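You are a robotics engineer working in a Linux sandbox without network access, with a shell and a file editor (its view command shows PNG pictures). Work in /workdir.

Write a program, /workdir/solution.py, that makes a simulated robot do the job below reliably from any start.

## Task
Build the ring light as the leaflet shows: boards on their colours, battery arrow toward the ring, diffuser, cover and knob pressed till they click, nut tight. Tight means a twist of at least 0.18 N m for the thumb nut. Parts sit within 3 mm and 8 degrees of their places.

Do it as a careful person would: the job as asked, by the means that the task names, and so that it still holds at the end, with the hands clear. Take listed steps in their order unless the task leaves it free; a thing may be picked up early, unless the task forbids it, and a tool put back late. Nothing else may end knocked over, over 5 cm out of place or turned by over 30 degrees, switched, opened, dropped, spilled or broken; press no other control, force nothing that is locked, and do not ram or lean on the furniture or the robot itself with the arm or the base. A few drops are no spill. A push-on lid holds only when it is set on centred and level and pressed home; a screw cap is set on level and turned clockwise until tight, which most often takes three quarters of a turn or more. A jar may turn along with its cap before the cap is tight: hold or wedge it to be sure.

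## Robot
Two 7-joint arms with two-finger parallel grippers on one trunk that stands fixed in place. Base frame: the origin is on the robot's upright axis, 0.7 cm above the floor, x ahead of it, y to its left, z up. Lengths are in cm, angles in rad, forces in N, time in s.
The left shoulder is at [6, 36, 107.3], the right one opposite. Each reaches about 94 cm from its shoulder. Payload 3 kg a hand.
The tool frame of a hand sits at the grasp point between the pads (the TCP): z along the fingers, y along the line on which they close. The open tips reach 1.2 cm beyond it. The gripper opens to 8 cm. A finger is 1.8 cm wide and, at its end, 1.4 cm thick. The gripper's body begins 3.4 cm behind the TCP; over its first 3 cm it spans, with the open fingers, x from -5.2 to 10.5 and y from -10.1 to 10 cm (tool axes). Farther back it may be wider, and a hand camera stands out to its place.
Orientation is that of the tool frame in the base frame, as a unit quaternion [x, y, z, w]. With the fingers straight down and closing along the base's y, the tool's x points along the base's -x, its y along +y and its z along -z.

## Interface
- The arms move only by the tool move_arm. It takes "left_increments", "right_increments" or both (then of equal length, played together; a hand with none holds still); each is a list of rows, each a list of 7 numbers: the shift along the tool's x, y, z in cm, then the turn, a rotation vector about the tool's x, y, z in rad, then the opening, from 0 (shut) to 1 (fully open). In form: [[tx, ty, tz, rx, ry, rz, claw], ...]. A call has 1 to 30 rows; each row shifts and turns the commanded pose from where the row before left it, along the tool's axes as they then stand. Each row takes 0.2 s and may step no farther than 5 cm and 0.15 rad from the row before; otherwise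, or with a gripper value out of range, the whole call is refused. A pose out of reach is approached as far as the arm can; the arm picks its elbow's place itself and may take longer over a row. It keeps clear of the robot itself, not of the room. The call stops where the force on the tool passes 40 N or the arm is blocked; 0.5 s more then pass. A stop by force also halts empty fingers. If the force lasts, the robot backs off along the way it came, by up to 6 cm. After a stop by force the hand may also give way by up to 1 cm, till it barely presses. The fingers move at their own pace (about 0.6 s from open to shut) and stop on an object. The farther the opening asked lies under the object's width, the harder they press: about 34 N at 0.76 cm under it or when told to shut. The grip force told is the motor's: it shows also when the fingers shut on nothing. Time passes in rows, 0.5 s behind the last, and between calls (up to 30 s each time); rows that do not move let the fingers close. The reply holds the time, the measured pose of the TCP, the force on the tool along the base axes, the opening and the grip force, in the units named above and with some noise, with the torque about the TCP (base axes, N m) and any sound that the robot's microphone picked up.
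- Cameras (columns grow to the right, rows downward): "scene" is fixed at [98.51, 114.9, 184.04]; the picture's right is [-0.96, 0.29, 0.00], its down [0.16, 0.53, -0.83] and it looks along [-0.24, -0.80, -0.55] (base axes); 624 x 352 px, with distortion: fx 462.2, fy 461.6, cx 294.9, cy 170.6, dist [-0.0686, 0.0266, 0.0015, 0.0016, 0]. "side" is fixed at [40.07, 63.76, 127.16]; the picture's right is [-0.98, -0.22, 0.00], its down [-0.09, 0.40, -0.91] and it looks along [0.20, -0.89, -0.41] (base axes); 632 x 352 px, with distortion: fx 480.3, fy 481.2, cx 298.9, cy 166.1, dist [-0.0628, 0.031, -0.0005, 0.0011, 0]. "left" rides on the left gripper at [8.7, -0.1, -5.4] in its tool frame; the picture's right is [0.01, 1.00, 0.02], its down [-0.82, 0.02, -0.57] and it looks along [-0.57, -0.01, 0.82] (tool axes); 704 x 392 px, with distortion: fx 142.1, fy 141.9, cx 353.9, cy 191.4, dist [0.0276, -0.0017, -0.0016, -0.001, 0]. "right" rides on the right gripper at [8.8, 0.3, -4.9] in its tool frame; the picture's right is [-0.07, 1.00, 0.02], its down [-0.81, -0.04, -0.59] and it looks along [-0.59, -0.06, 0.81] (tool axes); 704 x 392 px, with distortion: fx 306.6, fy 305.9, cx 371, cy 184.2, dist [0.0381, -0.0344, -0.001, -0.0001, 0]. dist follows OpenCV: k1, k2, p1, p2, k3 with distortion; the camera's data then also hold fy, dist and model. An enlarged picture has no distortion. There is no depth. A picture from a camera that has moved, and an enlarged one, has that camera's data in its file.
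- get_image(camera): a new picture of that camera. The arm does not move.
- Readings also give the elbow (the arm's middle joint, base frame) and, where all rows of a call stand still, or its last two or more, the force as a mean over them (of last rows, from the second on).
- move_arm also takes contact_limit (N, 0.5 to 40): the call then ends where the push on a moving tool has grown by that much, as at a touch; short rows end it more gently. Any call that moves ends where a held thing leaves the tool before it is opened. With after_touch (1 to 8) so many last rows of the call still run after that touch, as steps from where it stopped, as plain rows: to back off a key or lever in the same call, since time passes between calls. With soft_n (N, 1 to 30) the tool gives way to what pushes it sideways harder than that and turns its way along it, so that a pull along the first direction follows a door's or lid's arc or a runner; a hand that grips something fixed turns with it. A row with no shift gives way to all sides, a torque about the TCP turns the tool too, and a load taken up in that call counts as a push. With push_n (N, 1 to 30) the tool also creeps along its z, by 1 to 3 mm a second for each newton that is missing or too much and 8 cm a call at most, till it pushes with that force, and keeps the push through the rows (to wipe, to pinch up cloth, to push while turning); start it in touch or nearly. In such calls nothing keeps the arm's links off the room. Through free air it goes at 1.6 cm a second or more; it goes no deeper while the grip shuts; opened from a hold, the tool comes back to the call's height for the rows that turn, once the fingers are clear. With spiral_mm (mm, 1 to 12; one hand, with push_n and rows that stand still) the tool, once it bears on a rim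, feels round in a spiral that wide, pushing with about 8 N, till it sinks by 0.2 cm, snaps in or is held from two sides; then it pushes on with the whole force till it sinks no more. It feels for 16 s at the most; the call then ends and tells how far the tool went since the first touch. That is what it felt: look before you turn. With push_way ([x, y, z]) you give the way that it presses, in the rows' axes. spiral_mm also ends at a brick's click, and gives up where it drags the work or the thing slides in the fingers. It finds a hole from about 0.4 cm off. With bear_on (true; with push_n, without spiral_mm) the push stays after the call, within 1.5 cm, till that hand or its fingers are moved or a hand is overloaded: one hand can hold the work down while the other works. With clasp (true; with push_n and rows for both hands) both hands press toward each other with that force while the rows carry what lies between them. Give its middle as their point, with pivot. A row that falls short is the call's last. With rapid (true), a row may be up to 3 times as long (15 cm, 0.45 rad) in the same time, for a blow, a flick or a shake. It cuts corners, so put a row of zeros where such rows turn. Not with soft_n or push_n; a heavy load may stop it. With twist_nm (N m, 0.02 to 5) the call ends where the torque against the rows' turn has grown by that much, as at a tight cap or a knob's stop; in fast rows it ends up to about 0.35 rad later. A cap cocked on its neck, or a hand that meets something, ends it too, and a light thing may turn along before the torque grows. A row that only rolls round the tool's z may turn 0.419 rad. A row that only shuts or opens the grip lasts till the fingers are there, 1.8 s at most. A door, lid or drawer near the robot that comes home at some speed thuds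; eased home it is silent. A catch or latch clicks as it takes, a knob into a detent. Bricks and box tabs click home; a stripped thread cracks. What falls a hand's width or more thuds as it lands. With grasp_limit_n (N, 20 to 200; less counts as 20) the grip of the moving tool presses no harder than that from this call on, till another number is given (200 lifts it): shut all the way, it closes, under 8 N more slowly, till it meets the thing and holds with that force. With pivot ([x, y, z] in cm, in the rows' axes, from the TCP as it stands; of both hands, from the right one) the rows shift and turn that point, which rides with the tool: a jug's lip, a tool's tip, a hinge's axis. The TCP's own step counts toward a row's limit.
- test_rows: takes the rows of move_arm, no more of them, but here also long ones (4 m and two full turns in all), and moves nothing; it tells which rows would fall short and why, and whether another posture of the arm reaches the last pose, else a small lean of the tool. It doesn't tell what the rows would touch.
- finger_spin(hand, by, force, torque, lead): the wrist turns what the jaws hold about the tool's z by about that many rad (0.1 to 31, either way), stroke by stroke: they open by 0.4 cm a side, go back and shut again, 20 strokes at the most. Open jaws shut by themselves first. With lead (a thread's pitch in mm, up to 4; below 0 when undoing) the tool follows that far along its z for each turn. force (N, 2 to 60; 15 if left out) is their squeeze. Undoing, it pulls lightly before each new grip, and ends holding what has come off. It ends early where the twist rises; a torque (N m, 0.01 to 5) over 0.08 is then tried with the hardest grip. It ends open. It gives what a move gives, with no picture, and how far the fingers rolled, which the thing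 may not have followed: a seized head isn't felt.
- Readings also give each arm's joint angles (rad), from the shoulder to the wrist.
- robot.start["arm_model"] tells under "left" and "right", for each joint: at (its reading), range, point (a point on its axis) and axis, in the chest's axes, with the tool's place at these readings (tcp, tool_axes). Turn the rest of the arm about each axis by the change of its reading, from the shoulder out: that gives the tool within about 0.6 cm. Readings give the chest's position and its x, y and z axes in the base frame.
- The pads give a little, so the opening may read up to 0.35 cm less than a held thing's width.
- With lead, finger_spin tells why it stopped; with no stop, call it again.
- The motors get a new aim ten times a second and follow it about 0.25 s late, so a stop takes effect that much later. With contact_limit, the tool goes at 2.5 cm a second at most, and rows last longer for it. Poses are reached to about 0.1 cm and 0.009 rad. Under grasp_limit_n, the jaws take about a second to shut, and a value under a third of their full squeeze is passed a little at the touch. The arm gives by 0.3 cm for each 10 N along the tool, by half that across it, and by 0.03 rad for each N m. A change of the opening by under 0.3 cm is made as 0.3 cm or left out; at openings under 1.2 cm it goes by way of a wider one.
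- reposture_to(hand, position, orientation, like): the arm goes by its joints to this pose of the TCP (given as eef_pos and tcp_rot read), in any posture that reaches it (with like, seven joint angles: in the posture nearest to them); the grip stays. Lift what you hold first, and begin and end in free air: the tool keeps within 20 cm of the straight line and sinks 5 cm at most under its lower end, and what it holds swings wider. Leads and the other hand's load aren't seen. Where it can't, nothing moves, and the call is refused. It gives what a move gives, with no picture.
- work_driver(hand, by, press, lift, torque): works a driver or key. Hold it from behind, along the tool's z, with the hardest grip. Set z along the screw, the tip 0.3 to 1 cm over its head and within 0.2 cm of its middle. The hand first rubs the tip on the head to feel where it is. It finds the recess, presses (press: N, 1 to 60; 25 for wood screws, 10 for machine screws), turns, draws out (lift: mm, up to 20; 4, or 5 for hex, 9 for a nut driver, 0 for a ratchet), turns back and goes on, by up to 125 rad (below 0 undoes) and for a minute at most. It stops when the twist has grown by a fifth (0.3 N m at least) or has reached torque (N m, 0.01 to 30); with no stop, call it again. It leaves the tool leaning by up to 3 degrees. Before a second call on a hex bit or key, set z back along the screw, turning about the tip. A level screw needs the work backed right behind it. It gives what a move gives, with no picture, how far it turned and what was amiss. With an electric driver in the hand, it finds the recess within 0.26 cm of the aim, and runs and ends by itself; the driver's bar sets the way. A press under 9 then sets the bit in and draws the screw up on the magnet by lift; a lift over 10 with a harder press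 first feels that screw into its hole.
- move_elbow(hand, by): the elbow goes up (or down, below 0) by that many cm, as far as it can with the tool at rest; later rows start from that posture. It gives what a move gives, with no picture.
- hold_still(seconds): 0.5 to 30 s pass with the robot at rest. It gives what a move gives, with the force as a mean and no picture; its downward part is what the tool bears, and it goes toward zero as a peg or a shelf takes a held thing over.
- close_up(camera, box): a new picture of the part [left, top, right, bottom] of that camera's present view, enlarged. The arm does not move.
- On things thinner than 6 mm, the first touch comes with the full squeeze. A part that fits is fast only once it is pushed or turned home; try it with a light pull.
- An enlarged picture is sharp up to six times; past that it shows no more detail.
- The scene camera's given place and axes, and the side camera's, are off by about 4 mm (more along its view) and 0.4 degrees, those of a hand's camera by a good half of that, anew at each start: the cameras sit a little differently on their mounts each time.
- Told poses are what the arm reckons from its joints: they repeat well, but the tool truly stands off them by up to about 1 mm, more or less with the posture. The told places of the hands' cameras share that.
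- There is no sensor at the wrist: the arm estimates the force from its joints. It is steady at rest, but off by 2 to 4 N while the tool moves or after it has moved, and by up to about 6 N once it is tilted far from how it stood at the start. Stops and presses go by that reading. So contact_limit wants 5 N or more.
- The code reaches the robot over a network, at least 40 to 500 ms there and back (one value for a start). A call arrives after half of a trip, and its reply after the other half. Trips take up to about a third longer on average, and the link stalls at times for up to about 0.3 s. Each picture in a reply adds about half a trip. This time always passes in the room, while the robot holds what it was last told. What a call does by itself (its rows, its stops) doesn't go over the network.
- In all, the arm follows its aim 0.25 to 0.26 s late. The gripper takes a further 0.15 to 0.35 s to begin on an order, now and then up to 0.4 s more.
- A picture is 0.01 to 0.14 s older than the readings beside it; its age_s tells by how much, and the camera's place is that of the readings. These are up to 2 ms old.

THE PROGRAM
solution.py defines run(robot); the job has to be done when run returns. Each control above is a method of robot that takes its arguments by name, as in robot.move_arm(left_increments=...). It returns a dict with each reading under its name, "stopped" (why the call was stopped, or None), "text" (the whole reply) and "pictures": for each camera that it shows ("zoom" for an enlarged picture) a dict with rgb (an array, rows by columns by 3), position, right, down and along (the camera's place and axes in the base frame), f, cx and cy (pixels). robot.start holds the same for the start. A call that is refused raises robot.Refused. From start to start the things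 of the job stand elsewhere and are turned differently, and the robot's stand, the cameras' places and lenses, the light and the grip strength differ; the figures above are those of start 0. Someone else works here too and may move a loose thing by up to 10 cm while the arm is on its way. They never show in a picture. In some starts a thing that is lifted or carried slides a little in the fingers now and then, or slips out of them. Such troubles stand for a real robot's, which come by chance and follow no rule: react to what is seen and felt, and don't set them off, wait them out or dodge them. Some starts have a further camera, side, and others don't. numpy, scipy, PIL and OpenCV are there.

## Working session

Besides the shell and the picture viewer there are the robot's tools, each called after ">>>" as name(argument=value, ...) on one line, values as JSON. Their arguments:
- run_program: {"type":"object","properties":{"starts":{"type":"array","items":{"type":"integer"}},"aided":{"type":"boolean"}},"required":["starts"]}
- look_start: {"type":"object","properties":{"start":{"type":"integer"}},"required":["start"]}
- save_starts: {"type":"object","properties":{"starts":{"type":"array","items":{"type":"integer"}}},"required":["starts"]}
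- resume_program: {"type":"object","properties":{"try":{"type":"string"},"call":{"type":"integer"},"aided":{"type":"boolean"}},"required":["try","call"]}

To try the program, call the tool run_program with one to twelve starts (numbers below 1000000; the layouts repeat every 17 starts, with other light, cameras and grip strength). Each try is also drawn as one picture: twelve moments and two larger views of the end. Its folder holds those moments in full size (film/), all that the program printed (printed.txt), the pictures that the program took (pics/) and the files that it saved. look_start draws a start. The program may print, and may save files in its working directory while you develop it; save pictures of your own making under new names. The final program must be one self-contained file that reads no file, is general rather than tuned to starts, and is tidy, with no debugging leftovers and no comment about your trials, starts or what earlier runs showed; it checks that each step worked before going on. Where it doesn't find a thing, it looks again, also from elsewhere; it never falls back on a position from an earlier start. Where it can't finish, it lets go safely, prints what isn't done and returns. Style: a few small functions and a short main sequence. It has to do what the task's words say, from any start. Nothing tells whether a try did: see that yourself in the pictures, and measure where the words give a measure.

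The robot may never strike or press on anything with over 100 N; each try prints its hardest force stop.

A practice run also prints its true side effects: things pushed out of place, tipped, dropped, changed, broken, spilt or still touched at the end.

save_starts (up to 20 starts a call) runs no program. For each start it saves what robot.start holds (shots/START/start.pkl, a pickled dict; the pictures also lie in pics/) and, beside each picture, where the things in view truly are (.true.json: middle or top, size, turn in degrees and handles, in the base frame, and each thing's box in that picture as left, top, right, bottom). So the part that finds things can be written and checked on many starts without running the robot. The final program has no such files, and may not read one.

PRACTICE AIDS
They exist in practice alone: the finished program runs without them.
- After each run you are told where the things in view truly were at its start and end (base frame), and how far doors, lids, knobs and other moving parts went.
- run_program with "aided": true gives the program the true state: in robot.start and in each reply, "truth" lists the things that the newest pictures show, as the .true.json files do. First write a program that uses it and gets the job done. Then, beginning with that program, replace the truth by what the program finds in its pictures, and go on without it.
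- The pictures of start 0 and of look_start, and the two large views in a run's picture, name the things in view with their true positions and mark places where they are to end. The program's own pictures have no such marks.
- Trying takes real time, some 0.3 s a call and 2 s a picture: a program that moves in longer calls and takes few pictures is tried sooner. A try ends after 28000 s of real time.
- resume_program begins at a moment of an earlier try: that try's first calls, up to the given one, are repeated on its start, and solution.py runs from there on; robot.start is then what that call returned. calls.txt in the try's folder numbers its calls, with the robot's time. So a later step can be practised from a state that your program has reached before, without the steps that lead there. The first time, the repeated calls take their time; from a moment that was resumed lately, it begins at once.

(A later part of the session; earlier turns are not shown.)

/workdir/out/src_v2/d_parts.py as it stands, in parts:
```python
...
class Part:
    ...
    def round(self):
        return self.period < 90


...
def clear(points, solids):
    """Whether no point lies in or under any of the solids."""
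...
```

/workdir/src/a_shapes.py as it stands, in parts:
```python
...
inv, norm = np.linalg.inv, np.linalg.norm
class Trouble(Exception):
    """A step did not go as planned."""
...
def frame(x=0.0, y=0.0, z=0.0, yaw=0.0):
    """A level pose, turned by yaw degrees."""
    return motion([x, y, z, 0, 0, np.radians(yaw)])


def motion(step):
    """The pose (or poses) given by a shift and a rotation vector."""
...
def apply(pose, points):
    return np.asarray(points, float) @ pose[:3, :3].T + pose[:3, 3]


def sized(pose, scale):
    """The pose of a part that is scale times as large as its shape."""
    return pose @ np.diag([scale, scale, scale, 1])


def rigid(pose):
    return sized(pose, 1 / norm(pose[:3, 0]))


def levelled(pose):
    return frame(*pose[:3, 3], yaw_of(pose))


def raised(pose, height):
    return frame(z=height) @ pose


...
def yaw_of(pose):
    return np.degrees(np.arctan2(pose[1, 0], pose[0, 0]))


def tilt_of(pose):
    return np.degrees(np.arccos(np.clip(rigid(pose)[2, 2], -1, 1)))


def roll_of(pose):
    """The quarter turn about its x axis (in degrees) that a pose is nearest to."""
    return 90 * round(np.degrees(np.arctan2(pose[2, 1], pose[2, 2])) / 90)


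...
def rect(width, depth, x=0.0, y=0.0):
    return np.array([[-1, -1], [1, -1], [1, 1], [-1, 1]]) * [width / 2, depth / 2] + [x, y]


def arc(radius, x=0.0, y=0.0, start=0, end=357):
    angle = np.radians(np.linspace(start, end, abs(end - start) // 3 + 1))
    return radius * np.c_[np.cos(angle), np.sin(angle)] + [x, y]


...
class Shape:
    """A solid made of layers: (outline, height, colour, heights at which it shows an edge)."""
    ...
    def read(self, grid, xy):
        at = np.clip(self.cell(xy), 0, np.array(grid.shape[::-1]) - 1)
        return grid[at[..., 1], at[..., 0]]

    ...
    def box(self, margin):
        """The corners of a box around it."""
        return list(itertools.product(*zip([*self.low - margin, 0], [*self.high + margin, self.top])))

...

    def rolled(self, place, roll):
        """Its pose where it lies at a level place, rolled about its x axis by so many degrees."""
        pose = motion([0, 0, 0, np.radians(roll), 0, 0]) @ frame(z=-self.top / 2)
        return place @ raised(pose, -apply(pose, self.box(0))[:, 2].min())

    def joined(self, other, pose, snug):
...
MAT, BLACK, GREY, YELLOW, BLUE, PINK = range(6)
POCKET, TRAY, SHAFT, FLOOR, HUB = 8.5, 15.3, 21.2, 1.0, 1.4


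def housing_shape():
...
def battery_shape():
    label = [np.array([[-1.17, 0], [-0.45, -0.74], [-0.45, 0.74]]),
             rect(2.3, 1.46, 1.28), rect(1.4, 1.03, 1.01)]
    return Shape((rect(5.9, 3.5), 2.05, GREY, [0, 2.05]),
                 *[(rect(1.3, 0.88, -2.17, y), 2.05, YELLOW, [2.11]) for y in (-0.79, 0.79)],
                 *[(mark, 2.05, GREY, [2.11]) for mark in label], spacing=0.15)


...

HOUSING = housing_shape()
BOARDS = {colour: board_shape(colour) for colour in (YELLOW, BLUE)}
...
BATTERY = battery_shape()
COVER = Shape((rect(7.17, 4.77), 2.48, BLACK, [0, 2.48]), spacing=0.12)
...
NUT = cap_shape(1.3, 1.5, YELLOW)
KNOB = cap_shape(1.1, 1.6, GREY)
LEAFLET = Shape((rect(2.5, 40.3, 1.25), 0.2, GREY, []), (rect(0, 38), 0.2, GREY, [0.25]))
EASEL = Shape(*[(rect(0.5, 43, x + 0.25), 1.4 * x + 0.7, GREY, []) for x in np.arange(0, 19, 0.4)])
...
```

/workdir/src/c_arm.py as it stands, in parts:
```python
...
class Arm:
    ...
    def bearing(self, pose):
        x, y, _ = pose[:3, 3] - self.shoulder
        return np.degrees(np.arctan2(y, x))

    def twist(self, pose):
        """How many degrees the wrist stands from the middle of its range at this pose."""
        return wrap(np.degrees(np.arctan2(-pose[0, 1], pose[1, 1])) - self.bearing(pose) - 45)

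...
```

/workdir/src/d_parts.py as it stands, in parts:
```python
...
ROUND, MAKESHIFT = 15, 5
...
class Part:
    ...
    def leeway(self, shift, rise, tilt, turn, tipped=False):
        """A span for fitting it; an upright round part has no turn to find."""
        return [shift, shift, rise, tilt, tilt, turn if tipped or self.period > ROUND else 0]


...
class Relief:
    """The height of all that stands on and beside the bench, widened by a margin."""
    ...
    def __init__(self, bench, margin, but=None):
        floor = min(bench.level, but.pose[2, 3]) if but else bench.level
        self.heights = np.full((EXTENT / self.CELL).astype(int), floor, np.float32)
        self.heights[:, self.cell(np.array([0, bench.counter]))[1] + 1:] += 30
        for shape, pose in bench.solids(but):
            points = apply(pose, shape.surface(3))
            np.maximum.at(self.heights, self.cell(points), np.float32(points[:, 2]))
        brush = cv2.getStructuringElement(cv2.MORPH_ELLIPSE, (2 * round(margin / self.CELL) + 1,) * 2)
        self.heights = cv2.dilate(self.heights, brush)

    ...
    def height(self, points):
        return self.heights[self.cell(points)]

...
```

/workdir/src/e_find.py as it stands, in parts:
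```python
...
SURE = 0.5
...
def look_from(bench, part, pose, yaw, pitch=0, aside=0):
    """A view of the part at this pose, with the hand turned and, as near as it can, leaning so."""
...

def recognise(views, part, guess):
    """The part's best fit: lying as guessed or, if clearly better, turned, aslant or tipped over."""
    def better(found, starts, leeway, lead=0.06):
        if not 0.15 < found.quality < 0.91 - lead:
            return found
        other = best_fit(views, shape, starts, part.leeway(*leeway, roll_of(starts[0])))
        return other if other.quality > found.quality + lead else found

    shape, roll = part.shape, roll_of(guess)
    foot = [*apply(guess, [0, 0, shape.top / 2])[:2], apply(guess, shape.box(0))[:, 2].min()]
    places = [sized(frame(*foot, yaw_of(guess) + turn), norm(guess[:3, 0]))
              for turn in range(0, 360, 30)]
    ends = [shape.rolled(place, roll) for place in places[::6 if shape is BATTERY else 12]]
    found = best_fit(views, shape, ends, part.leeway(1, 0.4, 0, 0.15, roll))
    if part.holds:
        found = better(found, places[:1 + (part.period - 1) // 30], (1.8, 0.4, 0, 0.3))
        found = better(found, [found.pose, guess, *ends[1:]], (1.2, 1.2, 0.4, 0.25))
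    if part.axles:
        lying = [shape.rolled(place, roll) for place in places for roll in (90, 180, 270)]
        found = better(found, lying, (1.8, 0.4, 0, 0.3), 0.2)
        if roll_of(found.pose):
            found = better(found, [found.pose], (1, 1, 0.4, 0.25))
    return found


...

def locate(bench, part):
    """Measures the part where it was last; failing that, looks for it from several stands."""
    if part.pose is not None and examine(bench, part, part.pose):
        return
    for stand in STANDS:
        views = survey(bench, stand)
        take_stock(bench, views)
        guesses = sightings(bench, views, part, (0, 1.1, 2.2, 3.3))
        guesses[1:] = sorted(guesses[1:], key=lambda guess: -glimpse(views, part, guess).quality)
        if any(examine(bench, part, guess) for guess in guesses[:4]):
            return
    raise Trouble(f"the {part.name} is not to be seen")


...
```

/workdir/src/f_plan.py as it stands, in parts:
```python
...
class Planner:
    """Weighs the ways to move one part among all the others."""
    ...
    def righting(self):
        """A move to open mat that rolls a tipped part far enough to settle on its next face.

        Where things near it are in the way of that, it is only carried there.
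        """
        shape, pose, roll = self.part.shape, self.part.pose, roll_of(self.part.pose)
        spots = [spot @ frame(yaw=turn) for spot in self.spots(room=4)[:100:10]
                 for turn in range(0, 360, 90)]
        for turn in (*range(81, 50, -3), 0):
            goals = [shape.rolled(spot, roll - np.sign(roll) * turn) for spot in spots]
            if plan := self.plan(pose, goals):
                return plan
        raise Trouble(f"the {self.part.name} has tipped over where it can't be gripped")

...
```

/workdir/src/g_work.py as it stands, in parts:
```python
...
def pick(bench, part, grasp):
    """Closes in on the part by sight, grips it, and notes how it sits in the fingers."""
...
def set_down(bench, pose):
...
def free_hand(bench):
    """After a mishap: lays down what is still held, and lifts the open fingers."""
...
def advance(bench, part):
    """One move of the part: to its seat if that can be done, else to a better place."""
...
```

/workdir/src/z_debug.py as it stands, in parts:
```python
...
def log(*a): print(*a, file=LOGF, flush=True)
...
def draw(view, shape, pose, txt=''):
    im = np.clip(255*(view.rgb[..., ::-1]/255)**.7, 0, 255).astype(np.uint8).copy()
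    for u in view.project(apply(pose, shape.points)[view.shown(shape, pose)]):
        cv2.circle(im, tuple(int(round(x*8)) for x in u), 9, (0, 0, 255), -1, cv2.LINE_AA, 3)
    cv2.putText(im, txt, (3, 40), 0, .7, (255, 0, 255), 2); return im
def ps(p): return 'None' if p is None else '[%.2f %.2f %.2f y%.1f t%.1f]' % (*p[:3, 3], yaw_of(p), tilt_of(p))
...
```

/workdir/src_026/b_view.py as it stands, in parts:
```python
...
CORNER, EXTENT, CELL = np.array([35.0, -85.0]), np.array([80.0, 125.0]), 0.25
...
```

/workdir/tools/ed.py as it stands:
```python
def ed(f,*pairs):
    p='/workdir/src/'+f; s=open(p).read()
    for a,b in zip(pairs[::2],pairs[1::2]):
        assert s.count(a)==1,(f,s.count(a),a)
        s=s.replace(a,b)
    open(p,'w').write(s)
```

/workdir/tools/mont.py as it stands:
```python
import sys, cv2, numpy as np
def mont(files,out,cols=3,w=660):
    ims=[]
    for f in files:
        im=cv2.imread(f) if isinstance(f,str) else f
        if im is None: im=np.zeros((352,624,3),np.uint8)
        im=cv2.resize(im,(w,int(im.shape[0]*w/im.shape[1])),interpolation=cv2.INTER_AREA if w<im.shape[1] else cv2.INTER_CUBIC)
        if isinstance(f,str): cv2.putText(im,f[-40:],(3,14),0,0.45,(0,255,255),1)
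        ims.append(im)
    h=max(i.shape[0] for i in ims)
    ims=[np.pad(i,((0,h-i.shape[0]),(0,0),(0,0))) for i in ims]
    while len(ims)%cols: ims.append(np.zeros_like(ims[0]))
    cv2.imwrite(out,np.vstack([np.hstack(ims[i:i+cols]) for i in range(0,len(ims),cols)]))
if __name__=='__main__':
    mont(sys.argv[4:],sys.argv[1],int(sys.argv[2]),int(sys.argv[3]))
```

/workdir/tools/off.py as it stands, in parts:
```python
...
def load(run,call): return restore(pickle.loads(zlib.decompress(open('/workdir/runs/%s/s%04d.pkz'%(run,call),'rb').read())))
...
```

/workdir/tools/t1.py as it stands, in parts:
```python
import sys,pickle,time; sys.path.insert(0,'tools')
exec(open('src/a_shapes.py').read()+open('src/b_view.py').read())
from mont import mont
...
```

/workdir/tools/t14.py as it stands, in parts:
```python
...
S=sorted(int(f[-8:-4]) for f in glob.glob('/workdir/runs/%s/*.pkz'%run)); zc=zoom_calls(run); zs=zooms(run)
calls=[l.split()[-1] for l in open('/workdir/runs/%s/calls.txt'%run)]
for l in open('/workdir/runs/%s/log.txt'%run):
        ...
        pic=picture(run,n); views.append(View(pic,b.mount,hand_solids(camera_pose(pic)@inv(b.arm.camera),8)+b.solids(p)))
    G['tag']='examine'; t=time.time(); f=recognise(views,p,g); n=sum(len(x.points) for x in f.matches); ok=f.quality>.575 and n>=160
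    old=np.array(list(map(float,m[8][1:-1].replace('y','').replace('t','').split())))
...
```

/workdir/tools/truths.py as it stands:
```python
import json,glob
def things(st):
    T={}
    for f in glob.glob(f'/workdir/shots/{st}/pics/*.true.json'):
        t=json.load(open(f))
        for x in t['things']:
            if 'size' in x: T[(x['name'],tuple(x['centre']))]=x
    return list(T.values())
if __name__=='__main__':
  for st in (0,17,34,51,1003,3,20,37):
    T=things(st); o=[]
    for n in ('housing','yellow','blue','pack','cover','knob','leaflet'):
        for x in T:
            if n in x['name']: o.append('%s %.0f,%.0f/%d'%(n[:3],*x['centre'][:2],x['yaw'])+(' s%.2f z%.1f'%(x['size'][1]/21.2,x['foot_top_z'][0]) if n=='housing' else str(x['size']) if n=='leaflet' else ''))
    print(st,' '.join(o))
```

View /tmp/m.png

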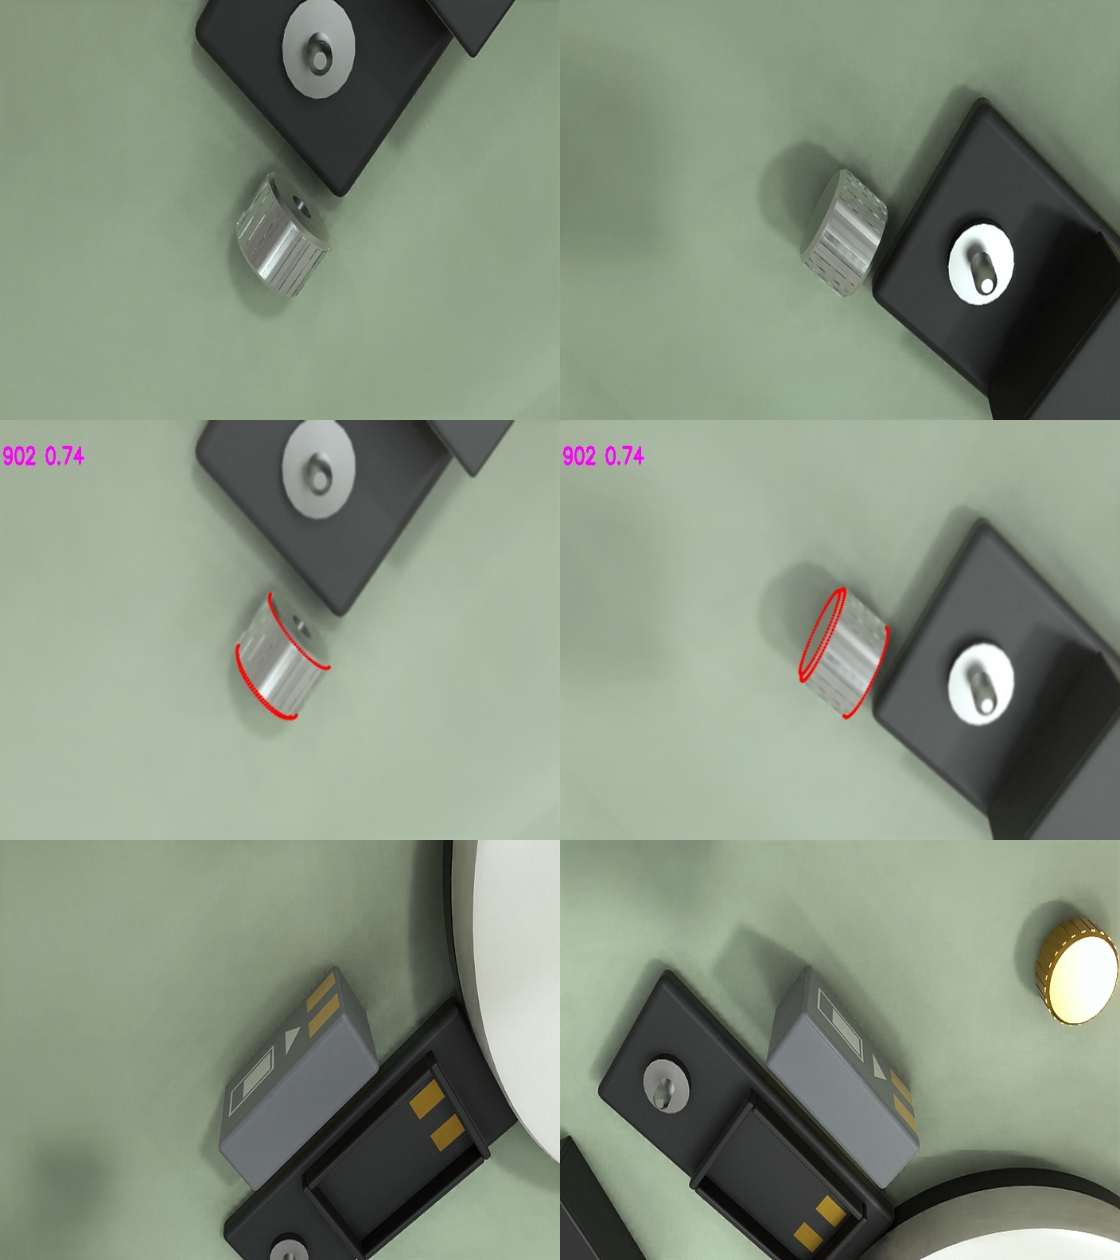

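```bash
cd /workdir && PYTHONPATH=tools python3 - <<'E'
from ed import ed
ed('a_shapes.py',
'''LEAFLET = Shape(''','''UNDERSIDES = {COVER: underside(rect(7.17, 4.77), rect(6.76, 4.36), 2.48),
              NUT: underside(arc(1.3), arc(0.33), 1.5), KNOB: underside(arc(1.1), arc(0.33), 1.6)}
LEAFLET = Shape(''',
'''HOUSING = housing_shape()''','''def underside(outline, mouth, height):
    """A hollow part of which only the mouth underneath shows an edge."""
    return Shape((outline, height, GREY, []), (mouth, height, GREY, [-0.01]), spacing=0.05)


HOUSING = housing_shape()''')
s=open('src/e_find.py').read()
i,j=s.index('def recognise('),s.index('def locate(')
s=s[:i]+'''def recognise(views, part, guess, ground):
    """The part's best fit: lying as guessed or, if clearly better, turned, aslant or tipped over."""
    def lying(height, turns, rolls):
        return [shape.rolled(sized(frame(x, y, height, yaw_of(guess) + turn), scale), roll)
                for turn in turns for roll in rolls]

    def better(found, starts, leeway, lead=0.06):
        if not 0.15 < found.quality < 0.91 - lead:
            return found
        other = best_fit(views, shape, starts, part.leeway(*leeway, roll_of(starts[0])))
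        return other if other.quality > found.quality + lead else found

    shape, roll, scale = part.shape, roll_of(guess), norm(guess[:3, 0])
    corners = apply(guess, shape.box(0))
    (x, y, _), foot = apply(guess, [0, 0, shape.top / 2]), corners[:, 2].min()
    ends = lying(foot, (0, 180) if shape is BATTERY else [0], [roll])
    found = best_fit(views, shape, ends, part.leeway(1, 0.4, 0, 0.15, roll))
    if part.holds:
        found = better(found, lying(foot, range(0, part.period, 30), [0]), (1.8, 0.4, 0, 0.3))
        found = better(found, [found.pose, guess, *ends[1:]], (1.2, 1.2, 0.4, 0.25))
    if part.axles:
        tipped = lying(ground, range(0, 360, 30), (90, 180, 270) if shape is BATTERY else [90])
        found = better(found, tipped, (1.8, 0.4, 0, 0.3), 0.15)
        if roll_of(found.pose):
            found = better(found, [found.pose], (1, 1, 0.4, 0.25))
    return found


def shows_underside(views, shape, pose):
    """Whether the mouth of a hollow part is seen where it would be at this pose."""
    return shape in UNDERSIDES and best_fit(views, UNDERSIDES[shape], [pose], [0.08] * 3 + [0] * 3).quality > SURE


def examine(bench, part, guess):
    """Measures the part from two sides; tells if it is there."""
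    views = [view for turn in (-40, 45)
             for view in look_from(bench, part, guess, bench.arm.bearing(guess) + turn)]
    shape, relief = part.shape, Relief(bench, 0, part)
    pose, quality, _ = recognise(views, part, guess, np.median(relief.height(apply(guess, shape.points))))
    points = apply(pose, shape.points)
    sunk = np.mean(relief.height(points) > points[:, 2] + 0.4)
    if quality < 1.15 * SURE or (sunk > 0.25 and part is not bench.housing):
        return False
    over = pose @ motion([0, 0, shape.top, np.pi, 0, 0])
    part.pose = over if shows_underside(views, shape, over) else pose
    if abs(pose[2, 3] - bench.level) < 0.3 and tilt_of(part.pose) < 3:
        part.pose = sized(frame(*pose[:2, 3], bench.level, yaw_of(pose)), bench.scale)
    return True


'''+s[j:]
open('src/e_find.py','w').write(s)
ed('d_parts.py','''        floor = min(bench.level, but.pose[2, 3]) if but else bench.level
        self.heights = np.full((EXTENT / self.CELL).astype(int), floor, np.float32)
''','''        floor = min(bench.level, but.pose[2, 3]) if but and but.pose is not None else bench.level
        self.heights = np.full((EXTENT / self.CELL).astype(int), floor, np.float32)
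''')
s=open('tools/t14.py').read()
i=s.index("    G['tag']='examine'")
s=s[:i]+'''    V=list(views); look_from=lambda *a: [V.pop(0)]; t=time.time(); Q.clear(); ok=examine(b,p,g); f=Q['f']; pose=p.pose if ok else f.pose
    pts=apply(f.pose,p.shape.points); sunk=np.mean(Relief(b,0,p).height(pts)>pts[:,2]+.4)
    old=np.array(list(map(float,m[8][1:-1].replace('y','').replace('t','').split())))
    if show or ok!=(m[7]=='True') or ok and (norm(old[:2]-pose[:2,3])>.06 or abs(old[4]-tilt_of(pose))>3 or sunk>.1 or Q.get('u',0)>.25):
        print(run,c,m[1],m[7],m[8] if m[7]=='True' else ps(g),'=>',ok,ps(pose),'q%.2f sunk%.2f u%.2f %.0fs'%(f.quality,sunk,Q.get('u',0),time.time()-t),flush=True)
        cv2.imwrite('/tmp/off/%s_%d.jpg'%(run,c),np.hstack([cv2.resize(draw(v,p.shape,pose,'%d %.2f'%(c,f.quality)),(480,360)) for v in views]))
'''
s=s.replace("for l in open(","""Q={}; _rec=recognise; _bf=best_fit
def recognise(*a): Q['f']=_rec(*a); return Q['f']
def best_fit(v,s,*a):
    f=_bf(v,s,*a)
    if s in UNDERSIDES.values(): Q['u']=f.quality
    return f
for l in open(""",2).replace("calls=[l.split()[-1] Q={}","#").replace("Q={}; _rec","Q={}; _rec")
lines=s.split('\n')
i=[k for k,l in enumerate(lines) if l.startswith('#; _rec')][0]; j=[k for k,l in enumerate(lines) if l.startswith('Q={}')][0]
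open('tools/t14.py','w').write('\n'.join(lines[:i]+lines[j:]))
E
cat > src/x_exp6.py <<'E'

def lay_boards(bench, boards):
    def truth(p):
        return [(t['centre'], t['yaw'], t.get('tilt')) for t in bench.arm.robot.get_image(camera='right').get('truth', []) if {'battery': 'pack'}.get(p.name, p.name) in t['name']]
    for p in bench.loose[5:]:
        log('== %s' % p.name)
        try:
            locate(bench, p)
            for k in range(1 if p.name == 'cradle' else 2):
                pose = p.pose; roll = 0 if k == 0 else roll_of(pose)
                p.pose = p.shape.rolled(sized(levelled(pose), bench.scale), 90); pl = Planner(bench, p); p.pose = pose
                spots = [s @ frame(yaw=t) for s in pl.spots(room=2.5)[:100:10] for t in range(0, 360, 90)]; t0 = time.time(); period = p.period; p.period = 360
                for turn, spin in itertools.product(range(81, 50, -3), (0, 45, 90, 135) if period == ROUND and k == 0 else [0]):
                    plan = pl.plan(pose @ frame(yaw=spin), [p.shape.rolled(s, roll + sg*turn) for s in spots for sg in ([np.sign(roll)] if roll else [1, -1])])
                    if plan: break
                p.period = period; log('TIP', p.name, roll, turn, bool(plan), '%.0fs' % (time.time()-t0))
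                if not plan: break
                p.pose = pose @ frame(yaw=spin)
                pick(bench, p, plan.grasp); set_down(bench, plan.goal); locate(bench, p); log('RESULT tip', p.name, ps(p.pose), roll_of(p.pose), truth(p))
            for k in range(4):
                if not roll_of(p.pose): break
                advance(bench, p); locate(bench, p); log('RESULT right', p.name, ps(p.pose), roll_of(p.pose), truth(p))
        except Trouble as e:
            log('RESULT', p.name, e); free_hand(bench)
    raise Trouble('experiment over')
E
export OMP_NUM_THREADS=1 OPENBLAS_NUM_THREADS=1; (python3 tools/t14.py 026_start201 880 925 all & python3 tools/t14.py 026_start310 360 410 all; wait)
```

```text
Traceback (most recent call last):
  File "/workdir/tools/t14.py", line 21, in <module>
    V=list(views); look_from=lambda *a: [V.pop(0)]; t=time.time(); Q.clear(); ok=examine(b,p,g); f=Q['f']; pose=p.pose if ok else f.pose
                                                                                 ~~~~~~~^^^^^^^
  File "<string>", line 1522, in g
  File "<string>", line 1532, in <lambda>
  File "<string>", line 1525, in now
TypeError: 'NoneType' object is not subscriptable
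Traceback (most recent call last):
  File "/workdir/tools/t14.py", line 21, in <module>
    V=list(views); look_from=lambda *a: [V.pop(0)]; t=time.time(); Q.clear(); ok=examine(b,p,g); f=Q['f']; pose=p.pose if ok else f.pose
                                                                                 ~~~~~~~^^^^^^^
  File "<string>", line 1522, in g
  File "<string>", line 1532, in <lambda>
  File "<string>", line 1525, in now
TypeError: 'NoneType' object is not subscriptable
```

```bash
cd /workdir && echo "def now(): return ''" >> tools/off.py; export OMP_NUM_THREADS=1 OPENBLAS_NUM_THREADS=1; (python3 tools/t14.py 026_start201 880 925 all & python3 tools/t14.py 026_start310 360 410 all; wait); cat > tools/t15.py <<'E'
exec(open('/workdir/tools/off.py').read())
for run,c,x,y,yaw,roll in (('026_start201',880,79,-37.8,13,90),('026_start310',364,67.8,-36.2,-86,90),('026_start310',364,67.8,-36.2,-86,-90),('026_start201',880,79,-38.5,13,180)):
    b=load(run,c); p=b.loose[0]; p.pose=p.shape.rolled(sized(frame(x,y,b.level,yaw),b.scale),roll); t=time.time()
    pl=Planner(b,p); t1=time.time(); q=pl.righting(); a,e=rigid(p.pose)@q.grasp.tool,rigid(q.goal)@q.grasp.tool
    print(p.name,len(pl.grasps),ps(p.pose),ps(q.goal),np.degrees(np.arcsin([a[2,0],e[2,0]])),b.arm.twist(a),b.arm.twist(e),q.grasp.opening,t1-t,time.time()-t1)
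E
python3 tools/t15.py
```

```text
026_start201 884 knob False [77.42 -35.58 80.13 y92.4 t0.0] => False [77.79 -34.73 75.63 y101.5 t76.9] q0.72 sunk0.53 u0.00 8s
026_start201 898 knob False [75.75 -12.50 79.28 y5.0 t0.0] => False [76.15 -15.34 77.69 y-0.0 t33.0] q0.55 sunk0.32 u0.00 5s
026_start201 902 knob False [79.00 -37.75 75.98 y5.0 t0.0] => True [78.81 -37.10 76.90 y13.0 t90.0] q0.74 sunk0.00 u0.44 8s
026_start310 368 battery False [67.83 -40.03 76.97 y-86.3 t0.0] => False [69.01 -38.11 78.19 y87.9 t16.8] q0.29 sunk0.00 u0.00 25s
026_start201 906 knob False [77.00 -17.00 79.28 y5.0 t0.0] => False [75.85 -14.65 78.39 y2.6 t31.5] q0.49 sunk0.32 u0.00 5s
026_start201 910 knob True [90.88 -29.51 76.62 y6.2 t22.0] => False [90.37 -31.84 75.93 y-1.7 t38.0] q0.86 sunk0.70 u0.00 2s
026_start201 921 knob True [90.80 -29.53 76.72 y6.2 t22.0] => False [91.49 -29.77 76.83 y6.2 t0.0] q0.91 sunk0.77 u0.00 0s
026_start310 382 battery False [86.25 -42.50 78.11 y90.0 t0.0] => False [88.11 -41.17 79.12 y78.4 t22.0] q0.31 sunk0.00 u0.00 25s
026_start310 386 battery False [67.50 -36.25 75.91 y90.0 t0.0] => True [66.82 -36.31 76.29 y-85.9 t90.0] q0.83 sunk0.00 u0.00 25s
026_start310 390 battery False [87.75 -8.25 77.01 y-90.0 t0.0] => False [88.73 -7.83 76.98 y87.4 t0.0] q0.20 sunk0.00 u0.00 25s
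026_start310 394 battery False [86.75 -31.75 78.11 y-90.0 t0.0] => False [88.58 -32.77 79.69 y-100.8 t30.9] q0.33 sunk0.00 u0.00 24s
026_start310 409 battery False [67.50 -36.25 75.91 y90.0 t0.0] => True [68.76 -36.17 76.35 y-86.2 t90.0] q0.84 sunk0.00 u0.00 25s
knob 960 [78.83 -37.08 77.00 y13.0 t90.0] [72.44 -44.74 76.35 y13.0 t21.0] [-24.  45.] 59.7062056613743 65.17124139637474 3.245710777946254 0.11309289932250977 1.9729981422424316
battery 960 [68.78 -36.13 76.49 y-86.0 t90.0] [62.52 -40.25 75.24 y-176.0 t15.0] [ 48. -27.] 139.25420680956563 53.49583338774005 6.947257873111519 0.10300660133361816 1.588209867477417
battery 960 [66.82 -36.27 76.49 y-86.0 t90.0] [62.48 -44.70 75.33 y-176.0 t18.0] [-27.  45.] 139.18089520412144 57.59548299141801 6.947257873111519 0.10462498664855957 2.6036248207092285
knob 960 [79.00 -38.50 77.47 y13.0 t180.0] [79.84 -49.32 77.47 y13.0 t111.0] [-24.  45.] 60.25445437258395 68.24626325108562 3.245710777946254 0.10573577880859375 1.2667274475097656
```

```bash
cd /workdir && PYTHONPATH=tools python3 - <<'E'
from ed import ed
ed('a_shapes.py',
'''    def rolled(self, place, roll):
        """Its pose where it lies at a level place, rolled about its x axis by so many degrees."""
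        pose = motion([0, 0, 0, np.radians(roll), 0, 0]) @ frame(z=-self.top / 2)
        return place @ raised(pose, -apply(pose, self.box(0))[:, 2].min())
''','''    def laid(self, pose, height, turn, roll):
        """Its pose when laid down at a height, turned, and rolled about its x axis from upright."""
        x, y, _ = apply(pose, [0, 0, self.top / 2])
        place = sized(frame(x, y, height, yaw_of(pose) + turn), norm(pose[:3, 0]))
        stance = motion([0, 0, 0, np.radians(roll), 0, 0]) @ frame(z=-self.top / 2)
        return place @ raised(stance, -apply(stance, self.box(0))[:, 2].min())
''',
'''UNDERSIDES = {COVER: underside(rect(7.17, 4.77), rect(6.76, 4.36), 2.48),
              NUT: underside(arc(1.3), arc(0.33), 1.5), KNOB: underside(arc(1.1), arc(0.33), 1.6)}
''','''MARKS = {BATTERY: mark_shape(rect(5.9, 3.5), 2.05, ARROW, 2.11),
         COVER: mark_shape(rect(7.17, 4.77), 2.48, rect(6.76, 4.36)),
         NUT: mark_shape(arc(1.3), 1.5, arc(0.33)), KNOB: mark_shape(arc(1.1), 1.6, arc(0.33))}
''',
'''def underside(outline, mouth, height):
    """A hollow part of which only the mouth underneath shows an edge."""
    return Shape((outline, height, GREY, []), (mouth, height, GREY, [-0.01]), spacing=0.05)
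''','''def mark_shape(outline, height, mark, level=-0.01):
    """A part of which only the mark that tells its faces apart shows: a print, or its mouth."""
    return Shape((outline, height, GREY, []), (mark, height, GREY, [level]), spacing=0.05)
''',
'''    label = [np.array([[-1.17, 0], [-0.45, -0.74], [-0.45, 0.74]]),
             rect(2.3, 1.46, 1.28), rect(1.4, 1.03, 1.01)]
''','''    label = [ARROW, rect(2.3, 1.46, 1.28), rect(1.4, 1.03, 1.01)]
''',
'''POCKET, TRAY, SHAFT, FLOOR, HUB = 8.5, 15.3, 21.2, 1.0, 1.4
''','''POCKET, TRAY, SHAFT, FLOOR, HUB = 8.5, 15.3, 21.2, 1.0, 1.4
ARROW = np.array([[-1.17, 0], [-0.45, -0.74], [-0.45, 0.74]])
''')
s=open('src/e_find.py').read()
i,j=s.index('def recognise('),s.index('def locate(')
s=s[:i]+'''def recognise(views, part, guess, ground):
    """The part's best fit: lying as guessed or, if clearly better, turned, aslant or tipped over."""
    def lying(height, turns, rolls):
        return [shape.laid(guess, height, turn, roll) for turn in turns for roll in rolls]

    def better(found, starts, leeway, lead=0.06):
        if not 0.15 < found.quality < 0.91 - lead:
            return found
        other = best_fit(views, shape, starts, part.leeway(*leeway, roll_of(starts[0])))
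        return other if other.quality > found.quality + lead else found

    shape, roll = part.shape, roll_of(guess)
    foot = apply(guess, shape.box(0))[:, 2].min()
    ends = lying(foot, (0, 180) if shape is BATTERY else [0], [roll])
    found = best_fit(views, shape, ends, part.leeway(1, 0.4, 0, 0.15, roll))
    if part.holds:
        found = better(found, lying(foot, range(0, part.period, 30), [0]), (1.8, 0.4, 0, 0.3))
        found = better(found, [found.pose, guess, *ends[1:]], (1.2, 1.2, 0.4, 0.25))
    if part.axles:
        tipped = lying(ground, range(0, 360, 30), (90, 180, 270) if shape is BATTERY else [90])
        found = better(found, tipped, (1.8, 0.4, 0, 0.3), 0.15)
    return better(found, [found.pose], (1, 1, 0.4, 0.25)) if roll_of(found.pose) else found


def right_way_round(views, shape, pose):
    """Of the poses that give the same outline, the one that agrees best with the part's mark."""
    def evidence(pose):
        found = best_fit(views, MARKS[shape], [pose], [0.1, 0.1, 0, 0, 0, 0])
        return (found.quality - 0.8 * SURE) * len(found.matches)

    faces = pose, pose @ motion([0, 0, shape.top, np.pi, 0, 0])
    return max((face @ frame(yaw=turn) for face in faces for turn in (0, 180)), key=evidence)


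def examine(bench, part, guess):
    """Measures the part from two sides; tells if it is there."""
    shape, relief = part.shape, Relief(bench, 0, part)
    views = [view for turn in (-40, 45)
             for view in look_from(bench, part, guess, bench.arm.bearing(guess) + turn)]
    ground = np.median(relief.height(apply(guess, shape.points)))
    pose, quality, _ = recognise(views, part, guess, ground)
    points = apply(pose, shape.points)
    sunk = np.mean(relief.height(points) > points[:, 2] + 0.4)
    if quality < 1.15 * SURE or (sunk > 0.25 and part is not bench.housing):
        return False
    if shape in MARKS:
        for turn in (-90, 90) if roll_of(pose) % 180 else ():
            views += look_from(bench, part, pose, yaw_of(pose) + turn, -12)
        pose = right_way_round(views, shape, pose)
    flat = shape.laid(pose, bench.level, 0, roll_of(pose))
    part.pose = flat if abs(apply(flat - pose, shape.box(0))).max() < 0.35 else pose
    return True


'''+s[j:]
open('src/e_find.py','w').write(s)
ed('f_plan.py','''        spots = [spot @ frame(yaw=turn) for spot in self.spots(room=4)[:100:10]
                 for turn in range(0, 360, 90)]
        for turn in (*range(81, 50, -3), 0):
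            goals = [shape.rolled(spot, roll - np.sign(roll) * turn) for spot in spots]
''','''        spots = self.spots(room=4)[:100:10]
        for angle in (*range(75, 50, -3), 0):
            goals = [shape.laid(spot, self.bench.level, turn, roll - np.sign(roll) * angle)
                     for spot in spots for turn in range(0, 360, 90)]
''')
ed('x_exp6.py',"p.shape.rolled(sized(levelled(pose), bench.scale), 90)","p.shape.laid(pose, bench.level, 0, 90)","p.shape.rolled(s, roll + sg*turn)","p.shape.laid(s, bench.level, 0, roll + sg*turn)","range(81, 50, -3)","range(75, 50, -3)")
s=open('tools/t14.py').read()
s=s.replace("if s in UNDERSIDES.values(): Q['u']=f.quality","if s in MARKS.values(): Q.setdefault('u',[]).append(round(float(f.quality),2))").replace("u%.2f","u%s").replace("Q.get('u',0)>.25","max(Q.get('u',[0,0])[1:])>.25 or m[1]=='battery' and Q['u'][0]<.6")
open('tools/t14.py','w').write(s)
E
export OMP_NUM_THREADS=1 OPENBLAS_NUM_THREADS=1; sed -i 's/look_from=lambda \*a: \[V.pop(0)\]/look_from=lambda *a: V and [V.pop(0)]/' tools/t14.py; (python3 tools/t14.py 026_start201 900 905 all & python3 tools/t14.py 026_start310 405 410 all; wait); cat src/[a-h]_*.py src/z_debug.py src/x_exp6.py > solution.py; python3 -m py_compile solution.py
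```

```text
026_start201 902 knob False [79.00 -37.75 75.98 y5.0 t0.0] => True [78.81 -37.10 77.00 y-167.0 t90.0] q0.74 sunk0.00 u[0.9, 0.9, 0.45, 0.45] 8s
026_start310 409 battery False [67.50 -36.25 75.91 y90.0 t0.0] => True [68.76 -36.17 76.49 y-86.2 t90.0] q0.84 sunk0.00 u[0.95, 0.62, 0.0, 0.0] 26s
```

```bash
cd /workdir && OMP_NUM_THREADS=1 python3 tools/t14.py 026_start310 385 387 all
```

```text
026_start310 386 battery False [67.50 -36.25 75.91 y90.0 t0.0] => True [68.78 -36.17 76.49 y-85.9 t90.0] q0.83 sunk0.00 u[0.0, 0.0, 0.94, 0.66] 27s
```

>>> run_program(starts=[311,309], aided=true)

```text
start 311: the program ran to its end; ended at 794 s after 358 calls; force stops 0; side effects: none; picture: runs/029_start311/film.png
truly, at the start (base frame, cm): ring light housing middle [70.4, -27.7, 76.4], turned -91.0 degrees; yellow light board middle [64.7, -56.7, 75.7], turned -85.0 degrees; blue light board middle [54.4, -55.4, 75.7], turned 76.0 degrees; yellow light board middle [71.9, -55.5, 75.7], turned -80.0 degrees; blue light board middle [79.4, -55.8, 75.7], turned -54.0 degrees; battery pack middle [59.3, -39.1, 75.8], turned -132.0 degrees; phone cradle middle [60.0, -5.2, 76.7], turned -153.0 degrees; battery cover middle [80.9, -38.2, 76.0], turned 86.0 degrees; diffuser ring middle [72.9, 7.2, 75.9], turned -100.0 degrees; thumb nut middle [56.8, -28.6, 75.6], turned -74.0 degrees; dimmer knob middle [81.3, -45.7, 75.6], turned 72.0 degrees
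truly, at the end (base frame, cm): ring light housing middle [70.4, -27.7, 76.4], turned -91.0 degrees; yellow light board middle [64.7, -56.7, 75.7], turned -85.0 degrees; blue light board middle [54.4, -55.4, 75.7], turned 76.0 degrees; yellow light board middle [71.9, -55.5, 75.7], turned -80.0 degrees; blue light board middle [79.4, -55.8, 75.7], turned -54.0 degrees; battery pack middle [60.1, -40.0, 75.8], turned -136.0 degrees; phone cradle middle [62.9, -0.2, 76.7], turned -154.0 degrees; battery cover middle [80.9, -38.2, 76.0], turned 86.0 degrees; diffuser ring middle [72.9, 7.2, 75.9], turned -100.0 degrees; thumb nut middle [59.6, -10.1, 75.6], turned -94.0 degrees; dimmer knob middle [57.6, -31.9, 75.9], turned -171.0 degrees; pair of orange shorts middle [72.3, 40.0, 93.8], its own corners (two of the hem, then the upper outer ends) [[68.2, 41.3, 90.6], [67.9, 29.3, 90.6], [78.6, 27.7, 90.9], [82.0, 41.6, 90.7]], the middle of its top edge [74.0, 32.2, 90.6], 18% lying open; green backdrop board middle [79.1, -24.6, 74.4], turned -94.0 degrees
Stopped: experiment over. Not done: yellow board, yellow board, blue board, blue board, diffuser, battery, cover, cradle, nut, knob

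start 309: the program ran to its end; ended at 741 s after 337 calls; force stops 0; side effects: none; picture: runs/029_start309/film.png
truly, at the start (base frame, cm): ring light housing middle [71.3, -28.2, 76.2], turned -93.0 degrees; yellow light board middle [64.3, -57.2, 75.4], turned 92.0 degrees; blue light board middle [55.9, -54.7, 75.4], turned 107.0 degrees; yellow light board middle [82.5, -57.0, 75.4], turned -80.0 degrees; blue light board middle [71.4, -55.3, 75.4], turned 97.0 degrees; battery pack middle [57.2, -41.6, 75.6], turned 97.0 degrees; phone cradle middle [57.8, -8.6, 76.6], turned -149.0 degrees; battery cover middle [81.5, -38.7, 75.8], turned 87.0 degrees; diffuser ring middle [74.6, 4.1, 75.7], turned -64.0 degrees; thumb nut middle [55.9, -33.2, 75.3], turned -71.0 degrees; dimmer knob middle [82.7, -45.5, 75.3], turned -89.0 degrees; pair of orange shorts middle [71.7, 38.2, 93.4], its own corners (two of the hem, then the upper outer ends) [[67.6, 39.5, 90.2], [67.2, 27.6, 90.3], [78.0, 25.9, 90.6], [81.5, 39.8, 90.4]], the middle of its top edge [73.4, 30.4, 90.3], 18% lying open
truly, at the end (base frame, cm): ring light housing middle [71.3, -28.2, 76.2], turned -93.0 degrees; yellow light board middle [64.3, -57.2, 75.4], turned 92.0 degrees; blue light board middle [55.9, -54.7, 75.4], turned 107.0 degrees; yellow light board middle [82.5, -57.0, 75.4], turned -80.0 degrees; blue light board middle [71.4, -55.3, 75.4], turned 97.0 degrees; battery pack middle [60.2, -42.6, 75.6], turned 52.0 degrees; phone cradle middle [57.8, -8.6, 76.6], turned -149.0 degrees; battery cover middle [84.1, -38.9, 75.8], turned 89.0 degrees; diffuser ring middle [74.6, 4.1, 75.7], turned -64.0 degrees; thumb nut middle [80.1, -37.6, 76.1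], turned -82.0 degrees; dimmer knob middle [76.5, -47.4, 75.3], turned -90.0 degrees; pair of orange shorts middle [71.7, 38.2, 93.4], its own corners (two of the hem, then the upper outer ends) [[67.6, 39.5, 90.2], [67.2, 27.6, 90.3], [78.0, 25.9, 90.6], [81.5, 39.8, 90.4]], the middle of its top edge [73.4, 30.4, 90.3], 18% lying open; green backdrop board middle [79.2, -26.0, 74.0], turned -93.0 degrees
Stopped: experiment over. Not done: yellow board, yellow board, blue board, blue board, diffuser, battery, cover, cradle, nut, knob
```

```bash
cd /workdir && for s in 311 309; do grep -E "^(==|TIP|RESULT)|TROUBLE|  pick |set_down|bear" runs/029_start$s/log.txt | sed -E 's/ call [0-9]+.*//; s/  +/ /g; s/ tw -?[0-9]+ Mz.*//' | cut -c1-130; done
```

```text
 bear [6] [] 10 F [-2.3 -1.4 6.5] tcp [ 66.92 -21.62 76.06]
== battery
TIP battery 0 75 True 1s
 pick battery pitch -24 w 5.54 open 6.74 h 1.84 twist -84 stretch 40.9
 set_down [59.32 -39.39 76.42 y-131.8 t75.0]
 bear [6] [] 3 F [-0.5 0.9 5.5] tcp [ 60.73 -40.78 77.61]
RESULT tip battery [60.16 -40.15 76.47 y-131.8 t90.0] -90 [([60.8, -40.9, 76.5], -132.0, 90)]
TIP battery -90 75 True 1s
 pick battery pitch 48 w 5.54 open 6.74 h 0.26 twist 98 stretch 40.3
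 set_down [59.82 -39.84 77.10 y-131.8 t165.0]
 bear [6] [] 5 F [-1.9 0.8 6.5] tcp [ 60.34 -40.23 77.02]
RESULT tip battery [59.90 -39.87 76.75 y47.2 t180.0] 180 [([59.9, -40.0, 75.8], -132.0, 180)]
 pick battery pitch -24 w 5.54 open 6.74 h 0.10 twist 97 stretch 53.6
 set_down [59.33 -39.38 76.91 y47.2 t105.0]
 TROUBLE in set_down stopped in row 1 (right hand): the held thing left the tool; the commanded pose is now the
RESULT battery stopped in row 1 (right hand): the held thing left the tool; the commanded pose is now the measured one
== cover
TIP cover 0 51 False 3s
RESULT cover the cover has tipped over where it can't be gripped
== cradle
TIP cradle 0 75 True 1s
 pick cradle pitch -24 w 0.78 open 1.98 h 3.08 twist -51 stretch 47.7
 TROUBLE in track the cradle is no longer where it was
 TROUBLE in pick the cradle is no longer where it was
RESULT cradle the cradle is no longer where it was
== nut
TIP nut 0 72 True 2s
 pick nut pitch -24 w 2.40 open 3.60 h 1.56 twist -144 stretch 45.8
 set_down [57.50 -28.16 76.00 y180.0 t72.0]
 bear [6] [] 4 F [-0.4 -1.1 6.5] tcp [ 57.64 -26.72 76.88]
RESULT tip nut [54.62 -27.73 76.06 y-0.8 t90.0] -90 [([54.6, -27.1, 76.1], -1.0, 90)]
TIP nut -90 69 True 2s
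 pick nut pitch -24 w 2.40 open 3.60 h 0.31 twist 34 stretch 41.3
 set_down [57.50 -27.75 76.58 y-0.8 t159.0]
 bear [6] [] 6 F [-1.7 -1.2 6.3] tcp [ 57.54 -26.82 76.66]
RESULT tip nut [57.66 -27.31 76.24 y179.1 t180.0] 180 [([57.6, -27.4, 75.6], 34.0, 180)]
 pick nut pitch -24 w 2.40 open 3.60 h -0.18 twist -146 stretch 47.2
 set_down [59.34 -9.99 76.43 y89.1 t108.0]
 bear [6] [] 4 F [-0.2 0.3 5.8] tcp [ 59.27 -10.02 77.08]
RESULT right nut [58.80 -10.53 76.06 y88.1 t90.0] 90 [([59.5, -10.6, 76.1], -91.0, 90)]
 pick nut pitch -18 w 2.40 open 3.60 h 0.99 twist 108 stretch 57.4
 set_down [59.69 -9.99 75.40 y88.1 t27.0]
 bear [6] [] 4 F [-1.2 -1.7 6.5] tcp [59.25 -9.94 76.82]
RESULT right nut [59.58 -10.03 74.86 y88.3 t0.0] 0 [([59.6, -10.1, 75.6], -94.0, 0)]
== knob
TIP knob 0 69 True 1s
 pick knob pitch -24 w 2.03 open 3.23 h 1.61 twist -28 stretch 61.4
 set_down [57.62 -33.18 75.81 y-170.0 t69.0]
 bear [6] [] 3 F [-0.9 -0.6 6.7] tcp [ 57.39 -31.81 76.93]
RESULT tip knob [57.76 -32.57 75.87 y-170.4 t90.0] 90 [([57.6, -31.9, 75.9], -171.0, 90)]
TIP knob 90 60 True 3s
 pick knob pitch -15 w 2.03 open 3.23 h 0.49 twist 50 stretch 44.9
 TROUBLE in track the knob is no longer where it was
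 TROUBLE in pick the knob is no longer where it was
RESULT knob the knob is no longer where it was
 bear [6] [] 6 F [-0.4 -1.8 4.9] tcp [ 67.78 -21.04 75.8 ]
== battery
TIP battery 0 75 True 0s
 pick battery pitch -21 w 6.48 open 7.68 h 2.02 twist -31 stretch 38.5
 set_down [56.44 -42.64 76.43 y97.4 t75.0]
 bear [6] [] 4 F [-2.9 -1.6 5.6] tcp [ 58.35 -42.54 77.49]
RESULT tip battery [56.97 -42.69 76.49 y97.3 t90.0] 90 [([58.0, -42.6, 76.4], 97.0, 90)]
TIP battery 90 75 True 0s
 pick battery pitch -27 w 6.48 open 7.68 h 0.82 twist -30 stretch 38.5
 set_down [57.22 -42.54 77.23 y97.3 t165.0]
 bear [6] [] 5 F [-0.8 0.9 5.8] tcp [ 58.03 -42.46 76.58]
RESULT tip battery [57.42 -42.54 76.81 y-82.9 t180.0] -180 [([57.4, -42.6, 75.6], 98.0, 180)]
 pick battery pitch 45 w 6.48 open 7.68 h 0.46 twist -31 stretch 61.3
 set_down [59.16 -41.84 77.00 y-127.9 t105.0]
 bear [6] [] 5 F [ 2.3 -0.4 4.9] tcp [ 59.82 -42.31 77.46]
RESULT right battery [59.10 -41.69 76.49 y52.4 t90.0] 90 [([59.9, -42.5, 76.4], 53.0, 90)]
 pick battery pitch 48 w 6.48 open 7.68 h 1.84 twist -76 stretch 63.2
 set_down [59.77 -42.33 75.09 y52.4 t15.0]
 bear [6] [] 6 F [1.5 1.8 4.9] tcp [ 59.94 -42.29 76.93]
RESULT right battery [60.19 -42.53 74.60 y52.4 t0.0] 0 [([60.2, -42.6, 75.6], 52.0, 0)]
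== cover
TIP cover 0 51 False 2s
RESULT cover the cover has tipped over where it can't be gripped
== cradle
TIP cradle 0 51 False 9s
== nut
TIP nut 0 72 True 2s
 pick nut pitch -24 w 2.81 open 4.01 h 1.68 twist -139 stretch 43.9
 set_down [57.50 -33.27 75.94 y-180.0 t72.0]
 bear [6] [] 4 F [-3.3 1. 6.6] tcp [ 57.41 -31.73 76.98]
RESULT tip nut [58.56 -32.94 76.00 y-179.5 t90.0] 90 [([58.5, -32.2, 75.9], -180.0, 90)]
TIP nut 90 63 True 1s
 pick nut pitch -15 w 2.81 open 4.01 h 0.56 twist 42 stretch 45.0
 set_down [57.50 -32.87 76.68 y-179.5 t153.0]
 bear [6] [] 4 F [-0.4 -2.5 4.9] tcp [ 57.42 -31.74 76.56]
RESULT tip nut [57.34 -32.17 76.22 y-179.5 t180.0] -180 [([57.3, -32.2, 75.3], -152.0, 180)]
 pick nut pitch 36 w 2.81 open 4.01 h 0.04 twist -138 stretch 45.4
 set_down [79.34 -37.51 76.69 y-89.5 t126.0]
 bear [6] [] 7 F [-0.9 -0.5 5.6] tcp [ 79.75 -37.31 77.02]
RESULT right nut [79.50 -37.63 76.36 y-85.1 t115.3] -90 [([80.1, -37.6, 76.1], -82.0, 123)]
RESULT nut the nut has tipped over where it can't be gripped
== knob
TIP knob 0 72 True 1s
 pick knob pitch -24 w 2.38 open 3.58 h 1.73 twist 7 stretch 65.1
 TROUBLE in track the knob is no longer where it was
 TROUBLE in pick the knob is no longer where it was
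RESULT knob the knob is no longer where it was
```

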